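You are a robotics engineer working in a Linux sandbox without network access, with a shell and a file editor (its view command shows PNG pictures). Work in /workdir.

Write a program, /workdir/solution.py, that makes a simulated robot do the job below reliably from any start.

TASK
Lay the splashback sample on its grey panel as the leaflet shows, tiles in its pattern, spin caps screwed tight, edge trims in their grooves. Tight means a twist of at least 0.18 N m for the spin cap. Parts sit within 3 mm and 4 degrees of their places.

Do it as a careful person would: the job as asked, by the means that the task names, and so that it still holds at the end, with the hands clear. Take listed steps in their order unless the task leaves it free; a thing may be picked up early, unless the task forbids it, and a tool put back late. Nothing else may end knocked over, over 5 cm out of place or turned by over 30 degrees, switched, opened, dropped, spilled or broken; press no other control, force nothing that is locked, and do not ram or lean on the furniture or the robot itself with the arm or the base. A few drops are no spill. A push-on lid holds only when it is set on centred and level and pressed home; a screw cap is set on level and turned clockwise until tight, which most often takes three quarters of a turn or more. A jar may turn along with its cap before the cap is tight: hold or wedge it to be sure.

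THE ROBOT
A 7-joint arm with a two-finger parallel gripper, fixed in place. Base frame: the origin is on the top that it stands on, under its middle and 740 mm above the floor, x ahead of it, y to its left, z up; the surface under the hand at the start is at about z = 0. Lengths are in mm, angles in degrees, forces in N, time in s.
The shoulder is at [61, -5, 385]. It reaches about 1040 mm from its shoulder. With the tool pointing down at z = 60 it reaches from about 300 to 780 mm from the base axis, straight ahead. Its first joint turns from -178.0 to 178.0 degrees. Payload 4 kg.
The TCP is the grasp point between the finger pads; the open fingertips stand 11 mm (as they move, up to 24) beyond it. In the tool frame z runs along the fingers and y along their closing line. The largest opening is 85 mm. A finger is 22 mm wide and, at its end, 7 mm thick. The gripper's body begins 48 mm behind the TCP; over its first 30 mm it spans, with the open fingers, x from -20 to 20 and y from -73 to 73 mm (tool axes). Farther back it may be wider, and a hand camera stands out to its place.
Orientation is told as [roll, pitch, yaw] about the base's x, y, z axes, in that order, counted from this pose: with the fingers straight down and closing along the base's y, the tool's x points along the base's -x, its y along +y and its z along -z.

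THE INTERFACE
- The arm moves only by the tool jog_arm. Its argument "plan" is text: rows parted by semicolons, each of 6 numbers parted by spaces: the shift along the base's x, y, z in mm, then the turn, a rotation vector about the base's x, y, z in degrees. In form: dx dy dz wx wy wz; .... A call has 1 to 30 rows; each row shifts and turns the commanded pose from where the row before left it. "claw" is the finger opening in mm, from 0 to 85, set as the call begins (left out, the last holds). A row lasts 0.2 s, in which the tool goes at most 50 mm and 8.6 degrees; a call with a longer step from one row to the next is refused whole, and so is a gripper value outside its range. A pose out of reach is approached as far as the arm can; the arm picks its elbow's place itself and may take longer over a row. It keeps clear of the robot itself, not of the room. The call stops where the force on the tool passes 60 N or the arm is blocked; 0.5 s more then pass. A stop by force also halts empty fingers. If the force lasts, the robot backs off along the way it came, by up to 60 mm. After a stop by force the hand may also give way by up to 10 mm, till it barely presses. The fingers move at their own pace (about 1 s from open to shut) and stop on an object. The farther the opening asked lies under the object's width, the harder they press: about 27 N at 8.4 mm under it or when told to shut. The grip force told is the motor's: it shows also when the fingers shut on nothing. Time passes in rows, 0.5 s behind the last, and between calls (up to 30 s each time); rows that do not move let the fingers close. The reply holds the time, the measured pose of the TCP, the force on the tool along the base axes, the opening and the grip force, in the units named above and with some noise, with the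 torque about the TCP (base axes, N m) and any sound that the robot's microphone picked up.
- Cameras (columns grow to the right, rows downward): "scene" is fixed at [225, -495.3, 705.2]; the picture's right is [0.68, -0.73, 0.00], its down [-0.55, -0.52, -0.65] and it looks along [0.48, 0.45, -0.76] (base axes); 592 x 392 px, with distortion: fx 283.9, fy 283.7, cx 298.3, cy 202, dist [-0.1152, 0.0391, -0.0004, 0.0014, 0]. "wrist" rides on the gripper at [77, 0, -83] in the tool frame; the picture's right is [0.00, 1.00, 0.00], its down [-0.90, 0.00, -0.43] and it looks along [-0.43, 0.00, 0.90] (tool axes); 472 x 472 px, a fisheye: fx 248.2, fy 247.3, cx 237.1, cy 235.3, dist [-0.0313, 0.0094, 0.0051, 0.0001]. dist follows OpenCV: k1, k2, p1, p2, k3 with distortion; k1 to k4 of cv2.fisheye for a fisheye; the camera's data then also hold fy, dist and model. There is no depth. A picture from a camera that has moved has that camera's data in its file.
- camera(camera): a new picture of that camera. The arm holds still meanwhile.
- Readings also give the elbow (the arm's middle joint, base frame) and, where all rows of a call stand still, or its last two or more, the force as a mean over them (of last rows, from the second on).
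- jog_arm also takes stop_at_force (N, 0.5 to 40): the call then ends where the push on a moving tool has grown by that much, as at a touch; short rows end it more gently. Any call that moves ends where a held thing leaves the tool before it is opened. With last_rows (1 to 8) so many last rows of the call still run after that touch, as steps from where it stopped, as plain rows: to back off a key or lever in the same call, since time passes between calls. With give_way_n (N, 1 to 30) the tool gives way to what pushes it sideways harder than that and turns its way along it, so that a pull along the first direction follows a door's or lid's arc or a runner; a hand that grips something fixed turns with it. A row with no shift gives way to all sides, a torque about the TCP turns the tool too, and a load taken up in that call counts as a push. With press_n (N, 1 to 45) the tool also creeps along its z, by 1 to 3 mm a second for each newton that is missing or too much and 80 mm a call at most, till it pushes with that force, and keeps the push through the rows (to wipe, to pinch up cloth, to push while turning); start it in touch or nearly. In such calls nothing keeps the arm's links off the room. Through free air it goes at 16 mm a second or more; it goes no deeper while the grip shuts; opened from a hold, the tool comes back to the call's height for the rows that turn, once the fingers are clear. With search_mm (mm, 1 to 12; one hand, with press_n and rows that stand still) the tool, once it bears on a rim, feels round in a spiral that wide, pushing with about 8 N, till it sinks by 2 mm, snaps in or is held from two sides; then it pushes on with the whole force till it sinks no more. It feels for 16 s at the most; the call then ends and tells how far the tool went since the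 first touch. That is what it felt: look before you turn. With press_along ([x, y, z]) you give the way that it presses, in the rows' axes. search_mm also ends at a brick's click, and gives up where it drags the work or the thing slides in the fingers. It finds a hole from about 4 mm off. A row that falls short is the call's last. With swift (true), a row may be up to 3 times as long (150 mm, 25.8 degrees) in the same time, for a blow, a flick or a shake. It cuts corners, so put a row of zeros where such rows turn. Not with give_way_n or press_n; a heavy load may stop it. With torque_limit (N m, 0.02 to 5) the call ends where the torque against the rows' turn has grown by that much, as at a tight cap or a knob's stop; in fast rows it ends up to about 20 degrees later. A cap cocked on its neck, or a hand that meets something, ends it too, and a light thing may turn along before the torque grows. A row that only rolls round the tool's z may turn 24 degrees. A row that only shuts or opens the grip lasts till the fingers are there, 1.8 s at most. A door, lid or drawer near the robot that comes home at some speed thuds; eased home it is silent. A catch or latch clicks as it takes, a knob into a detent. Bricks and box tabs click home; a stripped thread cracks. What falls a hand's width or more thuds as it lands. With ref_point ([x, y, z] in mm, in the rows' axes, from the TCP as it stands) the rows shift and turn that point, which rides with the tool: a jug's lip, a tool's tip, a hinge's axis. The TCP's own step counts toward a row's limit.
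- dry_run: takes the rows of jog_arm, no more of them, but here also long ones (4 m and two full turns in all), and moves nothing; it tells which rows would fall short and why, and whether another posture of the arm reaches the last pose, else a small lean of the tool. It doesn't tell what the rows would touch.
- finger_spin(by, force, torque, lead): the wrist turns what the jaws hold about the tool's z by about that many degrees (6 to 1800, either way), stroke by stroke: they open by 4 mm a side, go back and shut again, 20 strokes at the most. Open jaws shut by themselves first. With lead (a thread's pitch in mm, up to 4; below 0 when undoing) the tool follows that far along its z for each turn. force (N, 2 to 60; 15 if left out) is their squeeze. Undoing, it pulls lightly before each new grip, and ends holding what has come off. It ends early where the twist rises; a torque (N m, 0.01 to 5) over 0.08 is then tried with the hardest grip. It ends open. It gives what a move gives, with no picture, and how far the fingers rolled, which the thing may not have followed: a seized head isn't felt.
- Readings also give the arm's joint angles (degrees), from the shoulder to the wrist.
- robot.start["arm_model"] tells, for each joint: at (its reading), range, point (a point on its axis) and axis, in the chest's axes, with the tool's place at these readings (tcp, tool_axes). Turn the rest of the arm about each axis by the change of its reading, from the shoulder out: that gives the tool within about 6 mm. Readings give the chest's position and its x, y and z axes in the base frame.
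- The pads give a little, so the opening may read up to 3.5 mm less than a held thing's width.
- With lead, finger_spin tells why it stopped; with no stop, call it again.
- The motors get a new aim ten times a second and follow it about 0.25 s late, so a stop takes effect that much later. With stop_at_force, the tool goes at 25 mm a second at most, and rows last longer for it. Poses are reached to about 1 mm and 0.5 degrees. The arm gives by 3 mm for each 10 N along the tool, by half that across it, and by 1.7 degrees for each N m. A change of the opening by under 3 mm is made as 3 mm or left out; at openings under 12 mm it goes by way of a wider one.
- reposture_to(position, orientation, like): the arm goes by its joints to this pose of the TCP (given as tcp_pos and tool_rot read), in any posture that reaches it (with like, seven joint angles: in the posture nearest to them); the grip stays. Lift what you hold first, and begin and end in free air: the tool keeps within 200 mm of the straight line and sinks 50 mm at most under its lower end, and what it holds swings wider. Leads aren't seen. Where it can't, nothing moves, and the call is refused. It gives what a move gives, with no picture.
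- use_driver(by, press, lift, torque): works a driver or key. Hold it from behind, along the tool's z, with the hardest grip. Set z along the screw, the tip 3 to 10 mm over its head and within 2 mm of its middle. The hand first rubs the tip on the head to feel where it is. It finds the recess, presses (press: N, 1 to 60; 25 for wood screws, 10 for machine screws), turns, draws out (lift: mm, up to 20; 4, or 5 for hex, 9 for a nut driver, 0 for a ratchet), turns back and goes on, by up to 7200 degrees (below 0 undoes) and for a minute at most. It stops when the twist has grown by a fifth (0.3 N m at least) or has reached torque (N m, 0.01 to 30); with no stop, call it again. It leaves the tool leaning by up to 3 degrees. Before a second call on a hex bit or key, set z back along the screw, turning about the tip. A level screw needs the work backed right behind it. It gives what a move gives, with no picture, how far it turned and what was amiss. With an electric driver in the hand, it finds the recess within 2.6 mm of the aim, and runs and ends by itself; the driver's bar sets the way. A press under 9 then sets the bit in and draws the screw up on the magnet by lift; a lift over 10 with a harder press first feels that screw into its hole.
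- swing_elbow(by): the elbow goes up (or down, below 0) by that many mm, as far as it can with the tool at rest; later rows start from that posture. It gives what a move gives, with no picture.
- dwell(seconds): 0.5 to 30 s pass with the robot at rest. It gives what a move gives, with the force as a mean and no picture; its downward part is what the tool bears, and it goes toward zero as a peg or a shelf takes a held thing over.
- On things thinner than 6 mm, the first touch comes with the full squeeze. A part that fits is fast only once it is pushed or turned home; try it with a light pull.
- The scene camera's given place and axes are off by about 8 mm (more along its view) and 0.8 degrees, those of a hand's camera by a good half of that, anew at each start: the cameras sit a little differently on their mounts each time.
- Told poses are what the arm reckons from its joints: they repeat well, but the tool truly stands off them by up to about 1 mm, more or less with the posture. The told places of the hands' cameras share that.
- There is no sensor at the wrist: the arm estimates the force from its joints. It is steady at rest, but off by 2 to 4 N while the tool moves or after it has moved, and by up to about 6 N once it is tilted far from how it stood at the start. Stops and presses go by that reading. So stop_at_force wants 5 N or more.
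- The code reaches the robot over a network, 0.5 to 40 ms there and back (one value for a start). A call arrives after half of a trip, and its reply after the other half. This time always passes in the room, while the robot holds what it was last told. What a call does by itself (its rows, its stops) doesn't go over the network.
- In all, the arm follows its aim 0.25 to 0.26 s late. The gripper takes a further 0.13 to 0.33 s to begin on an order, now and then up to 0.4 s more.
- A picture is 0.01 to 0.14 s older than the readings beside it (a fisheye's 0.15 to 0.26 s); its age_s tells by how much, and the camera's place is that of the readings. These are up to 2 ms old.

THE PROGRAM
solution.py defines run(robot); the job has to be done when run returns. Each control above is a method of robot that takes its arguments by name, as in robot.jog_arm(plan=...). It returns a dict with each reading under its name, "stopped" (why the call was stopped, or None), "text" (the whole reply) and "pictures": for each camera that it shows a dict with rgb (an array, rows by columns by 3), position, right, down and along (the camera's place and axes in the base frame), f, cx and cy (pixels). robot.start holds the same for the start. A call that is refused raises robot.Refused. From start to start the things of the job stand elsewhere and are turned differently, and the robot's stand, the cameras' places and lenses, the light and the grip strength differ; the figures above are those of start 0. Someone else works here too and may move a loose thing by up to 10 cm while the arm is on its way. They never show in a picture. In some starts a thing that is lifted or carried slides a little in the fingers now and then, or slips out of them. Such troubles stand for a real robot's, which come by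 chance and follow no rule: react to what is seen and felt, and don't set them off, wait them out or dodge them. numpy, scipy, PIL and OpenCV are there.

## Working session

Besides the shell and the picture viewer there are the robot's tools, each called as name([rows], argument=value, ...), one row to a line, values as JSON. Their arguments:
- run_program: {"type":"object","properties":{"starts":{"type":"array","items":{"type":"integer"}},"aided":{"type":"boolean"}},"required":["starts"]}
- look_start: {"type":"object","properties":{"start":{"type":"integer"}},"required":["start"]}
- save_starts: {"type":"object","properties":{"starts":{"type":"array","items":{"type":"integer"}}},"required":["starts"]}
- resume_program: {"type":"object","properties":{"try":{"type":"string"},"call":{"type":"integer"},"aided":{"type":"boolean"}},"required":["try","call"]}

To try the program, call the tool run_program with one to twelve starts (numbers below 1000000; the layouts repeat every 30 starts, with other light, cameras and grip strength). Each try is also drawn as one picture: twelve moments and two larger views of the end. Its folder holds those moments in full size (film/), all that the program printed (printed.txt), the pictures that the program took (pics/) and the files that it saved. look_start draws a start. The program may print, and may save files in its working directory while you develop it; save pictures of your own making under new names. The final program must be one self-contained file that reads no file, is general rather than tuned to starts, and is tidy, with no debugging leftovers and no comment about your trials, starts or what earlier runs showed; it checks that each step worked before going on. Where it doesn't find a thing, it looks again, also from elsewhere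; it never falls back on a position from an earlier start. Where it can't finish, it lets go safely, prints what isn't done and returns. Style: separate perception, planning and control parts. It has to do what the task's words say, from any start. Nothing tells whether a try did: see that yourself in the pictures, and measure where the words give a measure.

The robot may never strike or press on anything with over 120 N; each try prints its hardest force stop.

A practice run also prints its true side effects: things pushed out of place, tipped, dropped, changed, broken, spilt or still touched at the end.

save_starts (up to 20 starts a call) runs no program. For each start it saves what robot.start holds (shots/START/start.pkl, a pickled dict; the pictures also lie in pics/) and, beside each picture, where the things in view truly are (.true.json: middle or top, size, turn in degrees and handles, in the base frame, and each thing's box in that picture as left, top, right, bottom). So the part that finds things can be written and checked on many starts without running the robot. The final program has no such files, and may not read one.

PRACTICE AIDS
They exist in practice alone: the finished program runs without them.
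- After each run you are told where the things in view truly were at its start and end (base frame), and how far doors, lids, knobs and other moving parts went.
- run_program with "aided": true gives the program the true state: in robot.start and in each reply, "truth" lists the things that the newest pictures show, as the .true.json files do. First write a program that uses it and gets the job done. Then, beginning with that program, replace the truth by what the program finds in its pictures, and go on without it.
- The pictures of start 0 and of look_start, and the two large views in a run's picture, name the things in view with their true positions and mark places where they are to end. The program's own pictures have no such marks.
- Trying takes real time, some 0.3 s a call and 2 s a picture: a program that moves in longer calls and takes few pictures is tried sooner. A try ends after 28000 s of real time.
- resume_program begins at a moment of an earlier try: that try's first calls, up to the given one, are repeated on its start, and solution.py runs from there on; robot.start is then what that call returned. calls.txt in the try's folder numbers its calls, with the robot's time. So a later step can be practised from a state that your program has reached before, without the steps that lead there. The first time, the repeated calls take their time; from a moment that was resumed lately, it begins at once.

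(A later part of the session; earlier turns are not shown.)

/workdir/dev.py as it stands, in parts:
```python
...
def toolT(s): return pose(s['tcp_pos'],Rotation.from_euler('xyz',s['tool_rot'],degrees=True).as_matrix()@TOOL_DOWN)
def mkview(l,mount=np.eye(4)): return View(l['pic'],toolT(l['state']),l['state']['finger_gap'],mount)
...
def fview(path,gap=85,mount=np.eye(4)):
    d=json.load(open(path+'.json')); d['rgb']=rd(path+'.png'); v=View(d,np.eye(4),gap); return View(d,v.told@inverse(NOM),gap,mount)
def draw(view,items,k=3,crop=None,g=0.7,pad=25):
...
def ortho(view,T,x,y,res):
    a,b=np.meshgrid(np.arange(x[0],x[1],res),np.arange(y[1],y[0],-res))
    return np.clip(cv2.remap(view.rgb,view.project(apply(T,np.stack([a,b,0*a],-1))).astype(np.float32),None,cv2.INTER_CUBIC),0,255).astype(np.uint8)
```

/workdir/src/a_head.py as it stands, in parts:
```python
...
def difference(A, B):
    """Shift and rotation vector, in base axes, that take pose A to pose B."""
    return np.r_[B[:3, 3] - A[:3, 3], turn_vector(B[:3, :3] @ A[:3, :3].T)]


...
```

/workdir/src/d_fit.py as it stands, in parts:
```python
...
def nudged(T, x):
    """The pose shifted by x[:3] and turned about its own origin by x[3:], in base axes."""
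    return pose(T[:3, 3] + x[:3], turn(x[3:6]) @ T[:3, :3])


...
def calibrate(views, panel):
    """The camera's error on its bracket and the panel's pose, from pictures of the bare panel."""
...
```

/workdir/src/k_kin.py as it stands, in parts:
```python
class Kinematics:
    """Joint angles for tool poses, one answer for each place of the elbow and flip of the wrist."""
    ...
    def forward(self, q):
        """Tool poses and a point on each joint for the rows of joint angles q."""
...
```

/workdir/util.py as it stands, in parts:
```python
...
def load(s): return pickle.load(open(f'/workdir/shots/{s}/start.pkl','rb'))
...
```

View /workdir/v/a.png

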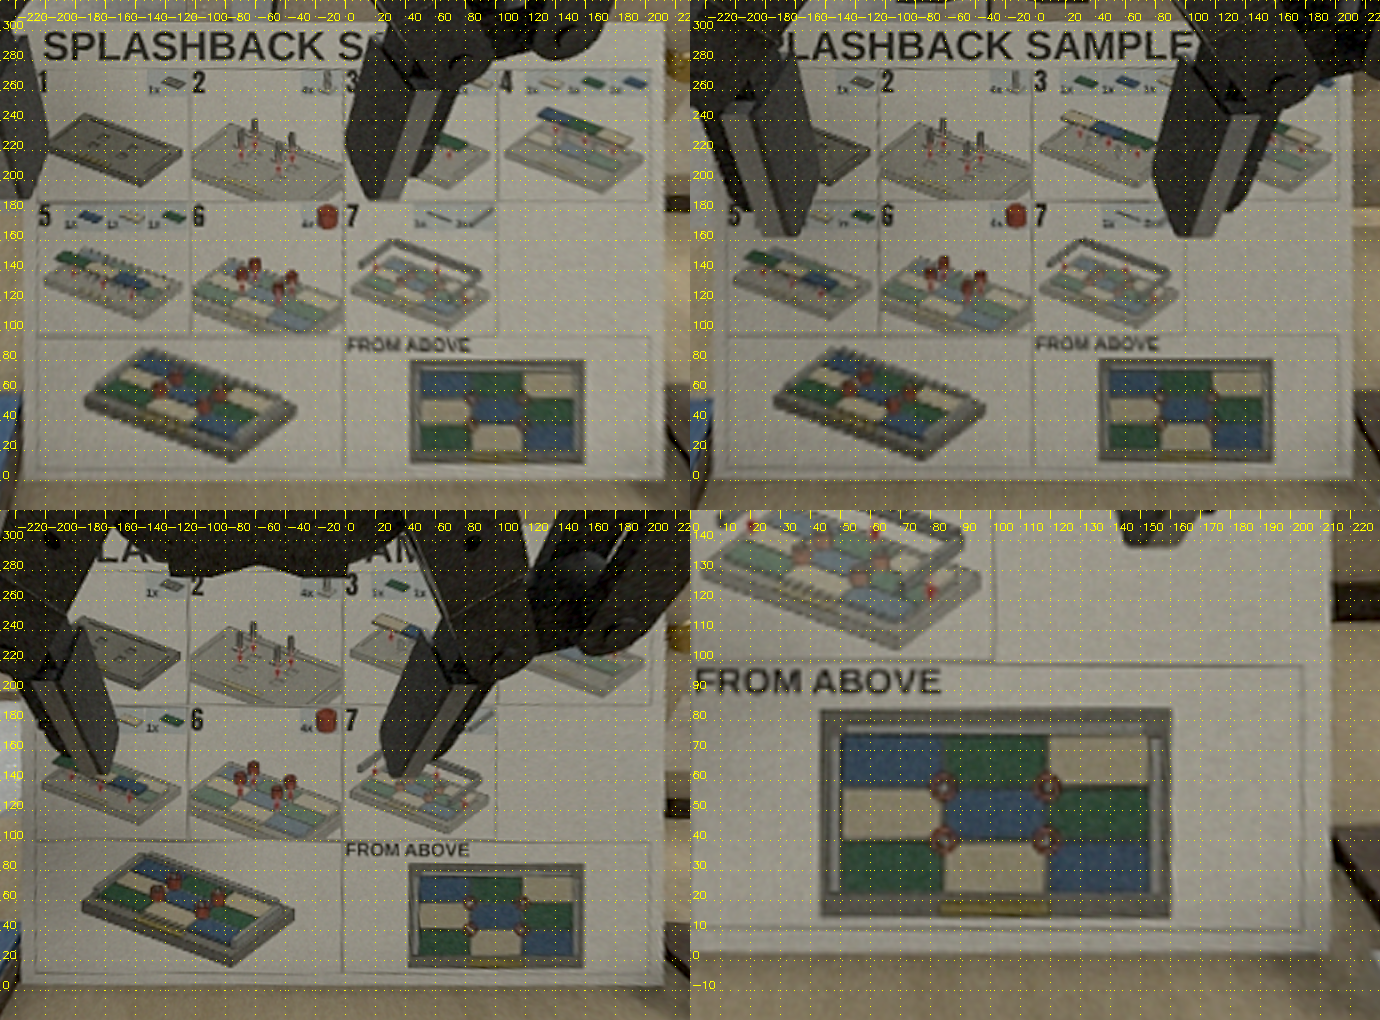

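```bash
cd /workdir
cat > t1.py <<'E'
from dev import *
kin=Kinematics(load(5))
def follow(q,T,n=12,W=np.ones(7)):
    q=np.array(q,float)[None]; T0=kin.forward(q)[0][0]; d=difference(T0,T)
    for i in list(range(1,n+1))+[n]:
        Ti=nudged(T0,d*i/n); F=kin.forward(np.r_[q,q+np.eye(7)*0.01])[0]
        J=np.array([difference(F[0],f) for f in F[1:]]).T/0.01
        q=q+W*(np.linalg.pinv(J*W)@difference(F[0],Ti))
    return q[0]
for q,p,rpy,real in [([15,41,-20,124,38,21,-66],[367.6,174.8,35],[0,0,-178.8],[24,50,-7,124,43,8,-70]),
  ([8.3,24.6,-30.5,95.2,13.5,63.9,137.6],[399.4,149.6,330],[0,0,0],[-1.7,16.1,-31.8,105.3,9.5,61.1,146.5]),
  ([-1.7,16.1,-31.8,105.3,9.5,61.1,146.5],[350.7,130.5,220],[0,0,0],[1.2,21.4,-28.8,124.7,16.7,37.5,138.4]),
  ([1.2,21.4,-28.8,124.7,16.7,37.5,138.4],[400.2,180.2,200.1],[0.4,-24.8,-0.5],[63.3,24.0,29.8,136.7,55.5,3.6,86.9]),
  ([-74.0,78.6,-98.8,105.1,76.7,95.5,147.5],[422.9,-139.7,199.9],[0.2,-0.3,-90.4],[-66.6,66.5,-88.8,113.0,69.0,80.1,45.3]),
  ([-66.6,66.5,-88.8,113.0,69.0,80.1,45.3],[422.3,-110,75],[0,0,-90],[-60.1,78.6,-75.9,118.2,86.0,72.3,34.1])]:
    print(np.round(follow(q,toolT(dict(tcp_pos=p,tool_rot=rpy)))),real)
E
python3 t1.py
```

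```text
[ 24.  50.  -8. 124.  44.   8. -71.] [24, 50, -7, 124, 43, 8, -70]
[ -1.  16. -31. 105.   9.  61. 146.] [-1.7, 16.1, -31.8, 105.3, 9.5, 61.1, 146.5]
[  2.  21. -28. 125.  16.  38. 139.] [1.2, 21.4, -28.8, 124.7, 16.7, 37.5, 138.4]
[ 59.  23.  23. 137.  71.   6.  72.] [63.3, 24.0, 29.8, 136.7, 55.5, 3.6, 86.9]
[-67.  67. -89. 113.  69.  81.  45.] [-66.6, 66.5, -88.8, 113.0, 69.0, 80.1, 45.3]
[-60.  78. -75. 118.  86.  72.  34.] [-60.1, 78.6, -75.9, 118.2, 86.0, 72.3, 34.1]
```

```bash
cd /workdir && ls -la . src runs && wc -l src/* util.py dev.py
```

```text
.:
total 68
drwxr-xr-x  8 agent agent 4096 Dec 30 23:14 .
drwxr-xr-x 22 root  root  4096 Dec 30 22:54 ..
-rw-r--r--  1 agent agent 1768 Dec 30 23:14 dev.py
-rw-r--r--  1 agent agent 1461 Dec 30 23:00 explib.py
-rw-r--r--  1 agent agent  278 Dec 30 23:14 m0.pkl
drwxr-xr-x  2 agent agent 4096 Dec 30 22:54 pics
drwxr-xr-x  7 agent agent 4096 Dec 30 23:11 runs
drwxr-xr-x 38 agent agent 4096 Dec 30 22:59 shots
-rw-r--r--  1 agent agent 9302 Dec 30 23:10 solution.py
drwxr-xr-x  2 agent agent 4096 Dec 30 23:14 src
drwxr-xr-x  3 agent agent 4096 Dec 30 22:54 start0
-rw-r--r--  1 agent agent 1144 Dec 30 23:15 t1.py
-rw-r--r--  1 agent agent 3435 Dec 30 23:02 util.py
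drwxr-xr-x  2 agent agent 4096 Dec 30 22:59 v

runs:
total 28
drwxr-xr-x 7 agent agent 4096 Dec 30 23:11 .
drwxr-xr-x 8 agent agent 4096 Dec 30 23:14 ..
drwxr-xr-x 3 agent agent 4096 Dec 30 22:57 002_start1
drwxr-xr-x 4 agent agent 4096 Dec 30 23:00 004_start0
drwxr-xr-x 4 agent agent 4096 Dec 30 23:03 005_start0
drwxr-xr-x 4 agent agent 4096 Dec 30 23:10 006_start5
drwxr-xr-x 4 agent agent 4096 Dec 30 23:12 007_start5

src:
total 44
drwxr-xr-x 2 agent agent 4096 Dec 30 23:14 .
drwxr-xr-x 8 agent agent 4096 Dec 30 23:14 ..
-rw-r--r-- 1 agent agent 2055 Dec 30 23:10 a_head.py
-rw-r--r-- 1 agent agent 5917 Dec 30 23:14 b_shapes.py
-rw-r--r-- 1 agent agent 2745 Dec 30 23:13 c_cam.py
-rw-r--r-- 1 agent agent 4625 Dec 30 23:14 d_fit.py
-rw-r--r-- 1 agent agent 4378 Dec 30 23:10 k_kin.py
-rw-r--r-- 1 agent agent 1580 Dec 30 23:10 x_exp.py
   82 src/a_head.py
  133 src/b_shapes.py
   55 src/c_cam.py
   95 src/d_fit.py
   68 src/k_kin.py
   25 src/x_exp.py
   64 util.py
   22 dev.py
  544 total
```

```bash
cd /workdir && cat src/a_head.py src/b_shapes.py src/c_cam.py
```

```text
"""Lay the splashback sample: posts, three rows of tiles, spin caps, edge trims.

Lengths are in mm, angles in degrees, poses are 4 x 4 matrices in the base frame.
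The file has five parts: geometry, perception, planning, control and the job itself.
"""
import itertools

import cv2
import numpy as np
from scipy import ndimage
from scipy.spatial.transform import Rotation

# ======================================================================== geometry

X, Y, Z = np.eye(3)
TOOL_DOWN = np.diag([-1.0, 1.0, -1.0])


def unit(v):
    v = np.asarray(v, float)
    return v / (np.linalg.norm(v, axis=-1, keepdims=True) + 1e-12)


def turn(axis, degrees=1.0):
    """Rotation matrix for the rotation vector axis * degrees."""
    return Rotation.from_rotvec(np.asarray(axis, float) * degrees, degrees=True).as_matrix()


def turn_vector(R):
    return Rotation.from_matrix(R).as_rotvec(degrees=True)


def pose(p=(0, 0, 0), R=np.eye(3)):
    T = np.eye(4)
    T[:3, :3], T[:3, 3] = R, p
    return T


def flat_pose(x, y, z, yaw):
    return pose((x, y, z), turn(Z, yaw))


def inverse(T):
    return pose(-T[:3, :3].T @ T[:3, 3], T[:3, :3].T)


def apply(T, points):
    return np.asarray(points, float) @ T[:3, :3].T + T[:3, 3]


def shifted(T, d):
    """The pose moved along the base axes."""
    return pose(T[:3, 3] + d, T[:3, :3])


def yaw_of(T):
    return np.degrees(np.arctan2(T[1, 0], T[0, 0]))


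def tilt_of(T):
    return np.degrees(np.arccos(np.clip(T[2, 2], -1, 1)))


def difference(A, B):
    """Shift and rotation vector, in base axes, that take pose A to pose B."""
    return np.r_[B[:3, 3] - A[:3, 3], turn_vector(B[:3, :3] @ A[:3, :3].T)]


def apart(A, B):
    """Distance and angle between two poses."""
    d = difference(A, B)
    return np.linalg.norm(d[:3]), np.linalg.norm(d[3:])


def pointing_down(p, yaw):
    return pose(p, turn(Z, yaw) @ TOOL_DOWN)


def fingertip(gap):
    """How far the fingertips stand beyond the TCP; they swing forward as they shut."""
    return np.sqrt(57.15 ** 2 - (gap / 2 - 5.3) ** 2) - 32.4


class Box:
    """A box: its pose and half its size."""
    CORNERS = np.array(list(itertools.product((-1, 1), repeat=3)), float)

    def __init__(self, T, half):
        self.T, self.half = T, np.array(half, float)

    @staticmethod
    def span(x, y, z):
        ends = np.array([x, y, z], float)
        return Box(pose(ends.mean(1)), np.abs(ends[:, 1] - ends[:, 0]) / 2)

    @staticmethod
    def bar(a, b, width, thickness):
        """A bar between two points (y, z) of the plane x = 0."""
        d = np.subtract(b, a)
        R = turn(X, -np.degrees(np.arctan2(d[0], d[1])))
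        return Box(pose(np.r_[0, np.add(a, b) / 2], R), (width / 2, thickness / 2, np.hypot(*d) / 2 + thickness / 2))

    def moved(self, T):
        return Box(T @ self.T, self.half)

    def corners(self):
        return apply(self.T, self.CORNERS * self.half)

    def _grid(self, step, bounds):
        ticks = [np.linspace(-1, 1, int(np.ceil(2 * h / step)) + 1) for h in self.half]
        grid = np.stack(np.meshgrid(*ticks), -1).reshape(-1, 3)
        return apply(self.T, grid[np.sum(np.abs(grid) > 0.999, 1) >= bounds] * self.half)

    def outline(self, step):
        return self._grid(step, 2)

    def surface(self, step):
        return self._grid(step, 1)

    def distance(self, points):
        """Signed distance of the points from the box."""
        d = np.abs((points - self.T[:3, 3]) @ self.T[:3, :3]) - self.half
        return np.linalg.norm(np.maximum(d, 0), axis=-1) + np.minimum(d.max(-1), 0)

    def hides(self, points, eye):
        """Whether the box lies between the eye and each point."""
        local, eye = apply(inverse(self.T), points), apply(inverse(self.T), eye)
        half, ray = self.half - 0.15, eye - local + 1e-9
        a, b = (-half - local) / ray, (half - local) / ray
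        return np.maximum(np.minimum(a, b).max(1), 0) < np.minimum(np.maximum(a, b).min(1), 1)


def hand_boxes(gap):
    """The hand in the tool frame: pads, finger links, body, then the three things fixed to the wrist."""
    tip, y = fingertip(gap), gap / 2
    knuckle = np.array([y + 7.4, tip - 50])
    crank = np.array([65.0 + 3 * (85 - gap) / 85, -92 + 0.27 * (85 - gap)])
    boxes = []
    for s in (1, -1):
        mirror = np.array([s, 1])
        boxes += [Box.span((-11, 11), (s * y, s * (y + 7.3)), (tip - 38, tip)),
                  Box.span((-8, 8), (s * (y + 7), s * (y + 13.5)), (tip - 45, tip - 9)),
                  Box.bar(mirror * knuckle, mirror * (knuckle + [18, -7]), 30, 15),
                  Box.bar(mirror * knuckle, mirror * [12.7, -83], 39, 13),
                  Box.bar(mirror * (knuckle + [18, -7]), mirror * crank, 36, 14)]
    return boxes + [Box.span((-30, 30), (-43, 43), (-100, -68)), Box.span((-39, 39), (-45, 45), (-175, -84)),
                    Box.span((38, 104), (-24, 24), (-122, -72)), Box.span((-60, -38), (-30, 30), (-140, -82)),
                    Box.span((38, 92), (-48, 48), (-185, -135))]


class Shape:
    """A rigid thing: boxes for its bulk, and points on the edges that a camera can see.

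    Each edge point has a direction along the edge, the normals of its two faces, and a
    direction in which the picture gets brighter (zero if that is not known).
    """

    def __init__(self, name, boxes, step=2.0):
        self.name, self.boxes, self.step = name, boxes, step
        self.hiders = boxes
        self.edges = np.zeros((0, 5, 3))
        self.rounded = np.zeros(0, bool)

    def line(self, a, b, face=Z, other=Z, brighter=(0, 0, 0), rounded=False):
        a, b = np.array(a, float), np.array(b, float)
        count = max(1, int(round(np.linalg.norm(b - a) / self.step)))
        points = a + np.outer((np.arange(count) + 0.5) / count, b - a)
        rest = np.tile([unit(b - a), face, other, brighter], (count, 1, 1))
        self.edges = np.r_[self.edges, np.concatenate([points[:, None], rest], 1)]
        self.rounded = np.r_[self.rounded, np.full(count, rounded)]

    def rectangle(self, x, y, z, outside=0):
        """The outline of a flat mark; `outside` is 1 if its surroundings are brighter."""
        for s, u, v in zip((-1, 1), x, y):
            self.line((u, y[0], z), (u, y[1], z), brighter=outside * s * X)
            self.line((x[0], v, z), (x[1], v, z), brighter=outside * s * Y)

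    def box_edges(self, box, keep=lambda middle: True):
        for axis, s, t in itertools.product(range(3), (-1, 1), (-1, 1)):
            along, u, v = np.roll(np.eye(3), -axis, 0)
            middle, reach = box.T[:3, 3] + (s * u + t * v) * box.half, along * box.half
            if keep(middle):
                self.line(middle - reach, middle + reach, s * u, t * v)

    def visible(self, eye):
        """The edge points that show from the eye, which is given in the thing's frame."""
        sight = unit(eye - self.edges[:, 0])
        a, b = np.sum(sight * self.edges[:, 2], 1), np.sum(sight * self.edges[:, 3], 1)
        edges = self.edges[np.where(self.rounded, a * b < 0, np.maximum(a, b) > 0.12)]
        for box in self.hiders:
            edges = edges[~box.hides(edges[:, 0], eye)]
        return edges


# The panel's frame lies in its top face: x along it, y from the worktop edge to the leaflet.
PANEL_TOP, TRAY_TOP, POCKET, POCKET_DEPTH = 24.0, 9.0, 27.0, 4.0
PITCH = np.array([104.0, 54.0])
POCKETS = [PITCH * (i, j) / 2 for j in (1, -1) for i in (-1, 1)]
GROOVE_X, GROOVE_Y, GROOVE_WIDTH = 161.0, 86.0, 4.5


def panel_shape():
    shape = Shape("panel", [Box.span((-175, 175), (-105, 105), (-PANEL_TOP, 0))], 3.0)
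    ends = np.array([-0.5, 0.5])
    for x, y in POCKETS:
        shape.rectangle(x + POCKET * ends, y + POCKET * ends, 0, 1)
    for x in (-GROOVE_X, GROOVE_X):
        shape.rectangle(x + GROOVE_WIDTH * ends, (-68, 68), 0, 1)
    shape.rectangle((-141, 141), GROOVE_Y + GROOVE_WIDTH * ends, 0, 1)
    shape.rectangle((-55, 55), (-102.5, -88), 0)
    return shape


PANEL = panel_shape()


# ====================================================================== perception

class View:
    """A picture of the hand's fisheye camera. `mount` is the camera's error on its bracket."""

    def __init__(self, picture, tool, gap, mount=np.eye(4)):
        u, _, v = np.linalg.svd(np.array([picture["right"], picture["down"], picture["along"]], float).T)
        self.told, self.tool, self.gap, self.mount = pose(picture["position"], u @ v), tool, gap, mount
        self.focal = np.array([picture["f"], picture["fy"]])
        self.centre = np.array([picture["cx"], picture["cy"]])
        self.lens = np.r_[np.array(picture["dist"], float)[::-1], 1.0]
        self.rgb = np.asarray(picture["rgb"], np.float32)
        self.tone = np.log(cv2.GaussianBlur(self.rgb, (0, 0), 0.6) + 12)
        self.clear = self._clear_pixels()

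    @property
    def pose(self):
        return self.told @ self.mount

    def pixels(self, local):
        """Pixels of points given in the camera's frame."""
        r = np.hypot(local[..., 0], local[..., 1]) + 1e-9
        angle = np.minimum(np.arctan2(r, local[..., 2]), 1.5)
        return local[..., :2] * (angle * np.polyval(self.lens, angle ** 2) / r)[..., None] * self.focal + self.centre

    def project(self, points):
        return self.pixels(apply(inverse(self.pose), points))

    def rays(self, pixels):
        m = (np.asarray(pixels, float) - self.centre) / self.focal
        angle = bent = np.linalg.norm(m, axis=-1) + 1e-9
        for _ in range(6):
            angle = bent / np.polyval(self.lens, angle ** 2)
        return np.concatenate([m * (np.sin(angle) / bent)[..., None], np.cos(angle)[..., None]], -1) @ self.pose[:3, :3].T

    def _clear_pixels(self):
        """1 where the picture shows the room, 0 on the hand itself and outside the lens's circle."""
        clear = np.zeros(self.rgb.shape[:2], np.uint8)
        cv2.circle(clear, tuple(int(c) for c in self.centre), 254, 1, -1)
        to_camera = inverse(self.pose) @ self.tool
        for box in hand_boxes(self.gap)[:-3]:
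            outline = self.pixels(apply(to_camera, box.outline(4.0)))
            cv2.fillConvexPoly(clear, cv2.convexHull(np.round(outline).astype(np.int32)), 0)
        return cv2.erode(clear, np.ones((5, 5), np.uint8), borderValue=0).astype(np.float32)


def sample(image, pixels):
    """The image's values at the pixels (any shape ending in 2); 0 outside."""
    flat = np.asarray(pixels, np.float32).reshape(-1, 2)
    spare = -len(flat) % 512
    grid = np.r_[flat, np.zeros((spare, 2), np.float32)].reshape(-1, 512, 2)
    values = cv2.remap(image, grid, None, cv2.INTER_LINEAR).reshape(len(flat) + spare, -1)[:len(flat)]
    return values.reshape(pixels.shape[:-1] + image.shape[2:])
```

```bash
cd /workdir && cat src/d_fit.py src/k_kin.py src/x_exp.py dev.py util.py
```

```text
class Matches:
    """For one picture: where the edges of a shape were found, near where they were expected."""

    def __init__(self, view, shape, relative, reach, hiders=()):
        eye = inverse(relative)[:3, 3]
        edges = shape.visible(eye)
        for box in hiders:
            edges = edges[~box.hides(edges[:, 0], eye)]
        at, ahead, aside = (view.pixels(apply(relative, edges[:, 0] + 0.2 * d)) for d in (0, edges[:, 1], edges[:, 4]))
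        normal = unit(ahead - at) @ [[0, 1], [-1, 0]]
        offsets = np.arange(-reach - 1, reach + 1.01, 0.5)
        keep = sample(view.clear, at[:, None] + normal[:, None] * np.array([-1.5, 1.5])[:, None]).min(1, initial=1) > 0.99 \
            if len(edges) else np.zeros(0, bool)
        self.view, self.points, self.normal, at = view, edges[keep, 0], normal[keep], at[keep]
        self.weight = self.found = self.strength = np.zeros(len(at))
        if not len(at):
            return
        along = self.normal @ [[0, 1], [-1, 0]]
        line = at[:, None] + self.normal[:, None] * offsets[:, None]
        profile = sum(sample(view.tone, line + k * along[:, None]) for k in (-1, 0, 1)) / 3
        slope = profile[:, 2:] - profile[:, :-2]
        grey = slope.mean(2)
        contrast = np.sqrt(grey ** 2 + 3 * np.sum((slope - grey[..., None]) ** 2, 2))
        sign = np.sign(np.round(np.sum((aside[keep] - at) * self.normal, 1), 6))
        contrast *= grey * sign[:, None] >= 0
        left, mid, right = contrast[:, :-2], contrast[:, 1:-1], contrast[:, 2:]
        nearness = np.exp(-(offsets[2:-2] / reach) ** 2)
        merit = np.sqrt(mid) * nearness * ((mid >= left) & (mid >= right) & (mid > 0.018))
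        pick = np.arange(len(at)), merit.argmax(1)
        a, b, c = left[pick], mid[pick], right[pick]
        self.found = np.sum(at * self.normal, 1) + offsets[2:-2][pick[1]] + 0.25 * (a - c) / (a - 2 * b + c - 1e-9)
        self.strength = b * (merit[pick] > 0)
        self.weight = np.minimum(self.strength / 0.08, 1)

    def errors(self, relative):
        """How far, in pixels, each edge point lies off its match for this pose in the camera's frame."""
        return np.sum(self.view.pixels(apply(relative, self.points)) * self.normal, 1) - self.found


def adjust(shape, views, relatives, stiffness, reaches, hiders=()):
    """Find the numbers x for which the shape, at the camera-frame poses relatives(x), lies on its edges.

    `stiffness` holds each number near 0. Returns x, and the share of the edges that was found.
    """
    x, steps = np.zeros(len(stiffness)), np.eye(len(stiffness)) * 0.05
    for reach in reaches:
        matches = [Matches(view, shape, T, reach, hiders) for view, T in zip(views, relatives(x))]
        weight = np.concatenate([m.weight for m in matches])
        if np.count_nonzero(weight) < 8:
            return x, 0.0

        def errors(x):
            return np.concatenate([m.errors(T) for m, T in zip(matches, relatives(x))])

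        error = errors(x)
        J = np.stack([errors(x + step) - error for step in steps], 1) / 0.05
        for _ in range(4):
            w = weight / (1 + (error / (0.15 + 0.15 * reach)) ** 2)
            step = -np.linalg.solve(J.T @ (J * w[:, None]) + np.diag(np.add(stiffness, 0.05)), J.T @ (w * error) + stiffness * x)
            x, error = x + step, error + J @ step
    return x, float(np.mean(weight * np.exp(-(error / 0.8) ** 2)))


def nudged(T, x):
    """The pose shifted by x[:3] and turned about its own origin by x[3:], in base axes."""
    return pose(T[:3, 3] + x[:3], turn(x[3:6]) @ T[:3, :3])


ANY_WAY, SLIDING = np.eye(6), np.eye(6)[[0, 1, 5]]


def fit(shape, T, views, free=ANY_WAY, reaches=(5, 3, 2, 1.5), stiffness=0.02, hiders=()):
    """The pose near T that matches the pictures best, moved only along the rows of `free`, and its score."""
    cameras = [inverse(view.pose) for view in views]
    local = [box.moved(inverse(T)) for box in hiders]

    def relatives(x):
        moved = nudged(T, x @ free)
        return [camera @ moved for camera in cameras]

    x, score = adjust(shape, views, relatives, stiffness * np.ones(len(free)), reaches, local)
    return nudged(T, x @ free), score


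def calibrate(views, panel):
    """The camera's error on its bracket and the panel's pose, from pictures of the bare panel."""
    mount = views[0].mount

    def relatives(x):
        return [inverse(view.told @ nudged(mount, x)) @ nudged(panel, x[6:] @ SLIDING) for view in views]

    x, score = adjust(PANEL, views, relatives, np.full(9, 0.01), (6, 4, 3, 2, 1.5))
    return nudged(mount, x), nudged(panel, x[6:] @ SLIDING), score


class Kinematics:
    """Joint angles for tool poses, one answer for each place of the elbow and flip of the wrist."""
    SWIVELS = np.array([0, 15, -15, 30, -30, 45, -45, 60, -60, 75, -75], float)
    MAST = np.array([-55.0, 172.0])        # the upright pole on the robot's own foot plate

    def __init__(self, start):
        model, chest = start["arm_model"], np.array(start["chest position"])
        self.axes, self.points = unit(model["axis"]), np.array(model["point"]) + chest
        self.at, self.limits = np.array(model["at"]), np.array(model["range"])
        self.tool = pose(np.array(model["tcp"]) + chest, np.array(model["tool_axes"]).T)
        tool, joints = self.forward(np.zeros((1, 7)))
        self.shoulder = np.r_[joints[0, 0, :2], joints[0, 1, 2]]
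        self.upper, self.fore, self.hand = np.diff(np.r_[joints[0, [1, 3, 5], 2], tool[0, 2, 3]])

    def forward(self, q):
        """Tool poses and a point on each joint for the rows of joint angles q."""
        R, p, joints = np.tile(np.eye(3), (len(q), 1, 1)), np.zeros((len(q), 3)), []
        for axis, point, change in zip(self.axes, self.points, (q - self.at).T):
            joints.append(R @ point + p)
            R = R @ Rotation.from_rotvec(np.outer(change, axis), degrees=True).as_matrix()
            p = joints[-1] - R @ point
        T = np.tile(np.eye(4), (len(q), 1, 1))
        T[:, :3, :3], T[:, :3, 3] = R @ self.tool[:3, :3], R @ self.tool[:3, 3] + p
        return T, np.stack(joints, 1)

    def links(self, q):
        """Points along the middle of the arm, from above the shoulder to the flange."""
        joints = self.forward(q)[1][:, [1, 3, 5, 6]]
        share = np.array([0.25, 0.5, 0.75, 1])[:, None]
        return (joints[:, :-1, None] * (1 - share) + joints[:, 1:, None] * share).reshape(len(q), -1, 3)[:, 1:]

    def _solve(self, wrist, R, swivel, flip):
        reach = np.linalg.norm(wrist - self.shoulder, axis=1)
        line = unit(wrist - self.shoulder)
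        side = unit(np.cross(Z, line))
        rise = np.arccos(np.clip((self.upper ** 2 + reach ** 2 - self.fore ** 2) / (2 * self.upper * reach), -1, 1))
        out = np.cos(swivel)[:, None] * np.cross(line, side) + np.sin(swivel)[:, None] * side
        upper = np.cos(rise)[:, None] * line + np.sin(rise)[:, None] * out
        fore = unit(line * reach[:, None] - upper * self.upper)
        ahead = np.where(np.sum(upper[:, :2] * line[:, :2], 1) < 0, -1, 1)
        q1, q2 = np.arctan2(ahead * upper[:, 1], ahead * upper[:, 0]), ahead * np.arccos(upper[:, 2])
        arm = Rotation.from_euler("ZY", np.c_[q1, q2])
        local = arm.inv().apply(fore)
        q3, q4 = np.arctan2(local[:, 1], local[:, 0]), np.arccos(np.clip(local[:, 2], -1, 1))
        W = (arm * Rotation.from_euler("ZY", np.c_[q3, q4])).inv().as_matrix() @ R @ turn(Z, 180)
        q5, q6 = np.arctan2(flip * W[:, 1, 2], flip * W[:, 0, 2]), flip * np.arccos(np.clip(W[:, 2, 2], -1, 1))
        q7 = np.arctan2(flip * W[:, 2, 1], -flip * W[:, 2, 0])
        return np.degrees(np.c_[q1, q2, -q3, q4, -q5, q6, -q7])

    def postures(self, tools):
        """Joint angles (poses, choices, 7) and the strain of each, which is infinite where out of reach."""
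        tools, choices = np.reshape(tools, (-1, 4, 4)), 2 * len(self.SWIVELS)
        T = np.repeat(tools, choices, 0)
        swivel = np.tile(np.radians(self.SWIVELS), 2 * len(tools))
        flip = np.tile(np.repeat([1, -1], len(self.SWIVELS)), len(tools))
        wrist = T[:, :3, 3] - self.hand * T[:, :3, 2]
        q = self._solve(wrist, T[:, :3, :3], swivel, flip)
        q = self._solve(2 * wrist - self.forward(q)[1][:, 5], T[:, :3, :3], swivel, flip)
        room = np.minimum(q - self.limits[:, 0], self.limits[:, 1] - q)
        strain = np.sum(np.clip(1 - room / [30, 20, 30, 6, 35, 20, 35], 0, None) ** 2, 1) * 4
        strain += 4 * np.clip(1 - np.abs(q[:, 5]) / 30, 0, None) ** 2 + 2 * np.clip(1 - np.abs(q[:, 1]) / 15, 0, None)
        strain += 0.3 * swivel ** 2 + 0.5 * (flip < 0) + np.clip(1 - q[:, 3] / 25, 0, None) * 3
        strain[np.any(room < [5, 5, 5, 1, 8, 4, 8], 1) | (q[:, 3] < 10)] = np.inf
        mast = np.linalg.norm(self.links(q)[..., :2] - self.MAST, axis=2).min(1)
        strain += np.where(mast < 110, np.inf, 2 * np.clip((170 - mast) / 60, 0, None) ** 2)
        return q.reshape(-1, choices, 7), strain.reshape(-1, choices)

import pickle, time
class A:
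    def __init__(s,robot):
        s.r=robot; s.last=robot.start; s.log=[]; s.kin=Kinematics(robot.start)
    @property
    def T(s): return pose(s.last['tcp_pos'],Rotation.from_euler('xyz',s.last['tool_rot'],degrees=True).as_matrix()@TOOL_DOWN)
    def call(s,name,**k):
        o=getattr(s.r,name)(**k)
        if 'tcp_pos' in o: s.last=o
        return o
    def jog(s,rows,**k):
        o=s.call('jog_arm',plan=';'.join(' '.join('%.3f'%v for v in r) for r in rows),**k); s.show(o); return o
    def move(s,T,step=40,**k):
        d=difference(s.T,T); n=int(max(1,np.ceil(np.linalg.norm(d[:3])/step),np.ceil(np.linalg.norm(d[3:])/8)))
        return s.jog([d/n]*n,**k)
    def rep(s,T):
        q,c=s.kin.postures(T); c=c[0]+np.abs(q[0]-s.last['joint angles']).sum(1)/300; i=np.argmin(c)
        rpy=Rotation.from_matrix(T[:3,:3]@TOOL_DOWN).as_euler('xyz',degrees=True)
        print('rep',np.round(T[:3,3],1),np.round(rpy,1),np.round(q[0,i]),round(c[i],2))
        o=s.call('reposture_to',position=[float(v) for v in T[:3,3]],orientation=[float(v) for v in rpy],like=[float(v) for v in q[0,i]]); s.show(o); return o
    def show(s,o): print(o.get('t'),o.get('tcp_pos'),o.get('tool_rot'),'F',o.get('force'),'gap',o.get('finger_gap'),o.get('grip_force'),'q',np.round(o.get('joint angles')).astype(int),o['stopped'])
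    def pic(s,cam='wrist',tag=''):
        o=s.call('camera',camera=cam)
        s.log.append(dict(pic=o['pictures'][cam],state=s.last,tag=tag,truth=o.get('truth'))); return o
    def dump(s): pickle.dump(s.log,open('log.pkl','wb'))
import glob,pickle,json,time,sys
from util import rd,save,mont,bright,grid,cam,Cam,load
exec(''.join(open(f).read() for f in sorted(glob.glob('/workdir/src/[a-w]_*.py'))))
np.set_printoptions(precision=2,suppress=True,linewidth=170)
def toolT(s): return pose(s['tcp_pos'],Rotation.from_euler('xyz',s['tool_rot'],degrees=True).as_matrix()@TOOL_DOWN)
def mkview(l,mount=np.eye(4)): return View(l['pic'],toolT(l['state']),l['state']['finger_gap'],mount)
NOM=pose([77.2,0,-83.1],np.array([[0,1,0],[-0.9027,0,-0.4303],[-0.4303,0,0.9027]]).T)
def fview(path,gap=85,mount=np.eye(4)):
    d=json.load(open(path+'.json')); d['rgb']=rd(path+'.png'); v=View(d,np.eye(4),gap); return View(d,v.told@inverse(NOM),gap,mount)
def draw(view,items,k=3,crop=None,g=0.7,pad=25):
    im=cv2.resize(bright(view.rgb.astype(np.uint8),g),None,fx=k,fy=k,interpolation=cv2.INTER_CUBIC); allp=[]
    for shape,T in items:
        e=shape.visible(inverse(T)[:3,:3]@view.pose[:3,3]+inverse(T)[:3,3]); p=view.project(apply(T,e[:,0])); allp.append(p)
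        for u in (p+0.5)*k-0.5:
            if 0<=u[0]<im.shape[1]-1 and 0<=u[1]<im.shape[0]-1: im[int(round(u[1])),int(round(u[0]))]=(0,255,0) if k<5 else (0,255,0); cv2.circle(im,(int(round(u[0])),int(round(u[1]))),1 if k>4 else 0,(0,255,0),-1)
    if crop:
        c=(np.mean([allp[0].min(0),allp[0].max(0)],0)*k).astype(int) if len(allp[0]) else np.array([236*k]*2); h=crop*k//2
        im=cv2.copyMakeBorder(im,h,h,h,h,0); c=np.clip(c,0,472*k-1); im=im[c[1]:c[1]+2*h,c[0]:c[0]+2*h]
    return im
def ortho(view,T,x,y,res):
    a,b=np.meshgrid(np.arange(x[0],x[1],res),np.arange(y[1],y[0],-res))
    return np.clip(cv2.remap(view.rgb,view.project(apply(T,np.stack([a,b,0*a],-1))).astype(np.float32),None,cv2.INTER_CUBIC),0,255).astype(np.uint8)
import pickle, numpy as np, cv2, json
def load(s): return pickle.load(open(f'/workdir/shots/{s}/start.pkl','rb'))
def save(name,rgb,k=1):
    if k!=1: rgb=cv2.resize(rgb,None,fx=k,fy=k,interpolation=cv2.INTER_CUBIC)
    cv2.imwrite(name,rgb[...,::-1] if rgb.ndim==3 else rgb)
def rd(p): return cv2.imread(p)[...,::-1]
def mont(ims,cols,k=1):
    h=max(i.shape[0] for i in ims); w=max(i.shape[1] for i in ims)
    rows=(len(ims)+cols-1)//cols
    m=np.zeros((rows*h,cols*w,3),np.uint8)
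    for n,i in enumerate(ims):
        if i.ndim==2: i=np.dstack([i]*3)
        m[n//cols*h:n//cols*h+i.shape[0],n%cols*w:n%cols*w+i.shape[1]]=i
    return m if k==1 else cv2.resize(m,None,fx=k,fy=k,interpolation=cv2.INTER_CUBIC)
def bright(im,g=0.7): return (255*(im/255.)**g).astype(np.uint8)
class Cam:
    def __init__(s,d):
        s.p=np.array(d['position'],float); R=np.array([d['right'],d['down'],d['along']],float).T
        u,_,v=np.linalg.svd(R); s.R=u@v
        s.f=np.array([d['f'],d['fy']]); s.c=np.array([d['cx'],d['cy']]); s.k=np.array(d['dist'],float); s.fish=d['model']=='fisheye'
        s.rgb=d.get('rgb'); s.K=np.array([[s.f[0],0,s.c[0]],[0,s.f[1],s.c[1]],[0,0,1]])
    def proj(s,P):
        Q=(np.asarray(P,float)-s.p)@s.R
        if s.fish:
            r=np.hypot(Q[...,0],Q[...,1])+1e-12; t=np.arctan2(r,Q[...,2]); t2=t*t;k=s.k
            td=t*(1+t2*(k[0]+t2*(k[1]+t2*(k[2]+t2*k[3]))))
            return Q[...,:2]*(td/r)[...,None]*s.f+s.c
        x=Q[...,0]/Q[...,2];y=Q[...,1]/Q[...,2];r2=x*x+y*y;k1,k2,p1,p2,k3=s.k
        g=1+r2*(k1+r2*(k2+r2*k3))
        return np.stack([x*g+2*p1*x*y+p2*(r2+2*x*x),y*g+p1*(r2+2*y*y)+2*p2*x*y],-1)*s.f+s.c
    def ray(s,uv):
        uv=np.asarray(uv,float)
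        if s.fish:
            m=(uv-s.c)/s.f; td=np.linalg.norm(m,axis=-1)+1e-12; t=td.copy();k=s.k
            for _ in range(10):
                t2=t*t; t=td/(1+t2*(k[0]+t2*(k[1]+t2*(k[2]+t2*k[3]))))
            Q=np.concatenate([m*(np.sin(t)/td)[...,None],np.cos(t)[...,None]],-1)
        else:
            m=cv2.undistortPoints(uv.reshape(-1,1,2),s.K,s.k).reshape(uv.shape)
            Q=np.concatenate([m,np.ones(m.shape[:-1]+(1,))],-1); Q/=np.linalg.norm(Q,axis=-1,keepdims=True)
        return Q@s.R.T
    def onz(s,uv,z):
        d=s.ray(uv); return s.p+d*((z-s.p[2])/d[...,2])[...,None]
    def warp(s,o,u,v,w,h,res):
        a,b=np.meshgrid(np.arange(w)*res,np.arange(h)*res)
        P=np.array(o,float)+a[...,None]*np.array(u,float)+b[...,None]*np.array(v,float)
        m=s.proj(P).astype(np.float32)
        return cv2.remap(np.ascontiguousarray(s.rgb),m[...,0],m[...,1],cv2.INTER_CUBIC)
def cam(path):
    d=json.load(open(path+'.json')); d['rgb']=rd(path+'.png'); return Cam(d)
def tri(obs):
    A=np.zeros((3,3));b=np.zeros(3)
    for c,uv in obs:
        d=c.ray(uv);M=np.eye(3)-np.outer(d,d);A+=M;b+=M@c.p
    P=np.linalg.solve(A,b); return P,[np.round(c.proj(P)-uv,1) for c,uv in obs]
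def grid(im,x0,y0,res,step,sx=1,sy=1):
    im=im.copy();h,w=im.shape[:2]
    for i in range(w):
        v=x0+sx*i*res
        if abs(v/step-round(v/step))<res/step/2-1e-9 or abs(v%step)<1e-9: cv2.line(im,(i,0),(i,8),(255,255,0));cv2.putText(im,'%d'%round(v),(i+2,20),0,0.35,(255,255,0)); im[::8,i]=(255,255,0)
    for j in range(h):
        v=y0+sy*j*res
        if abs(v/step-round(v/step))<res/step/2-1e-9 or abs(v%step)<1e-9: cv2.putText(im,'%d'%round(v),(2,j-2),0,0.35,(255,255,0)); im[j,::8]=(255,255,0)
    return im
```

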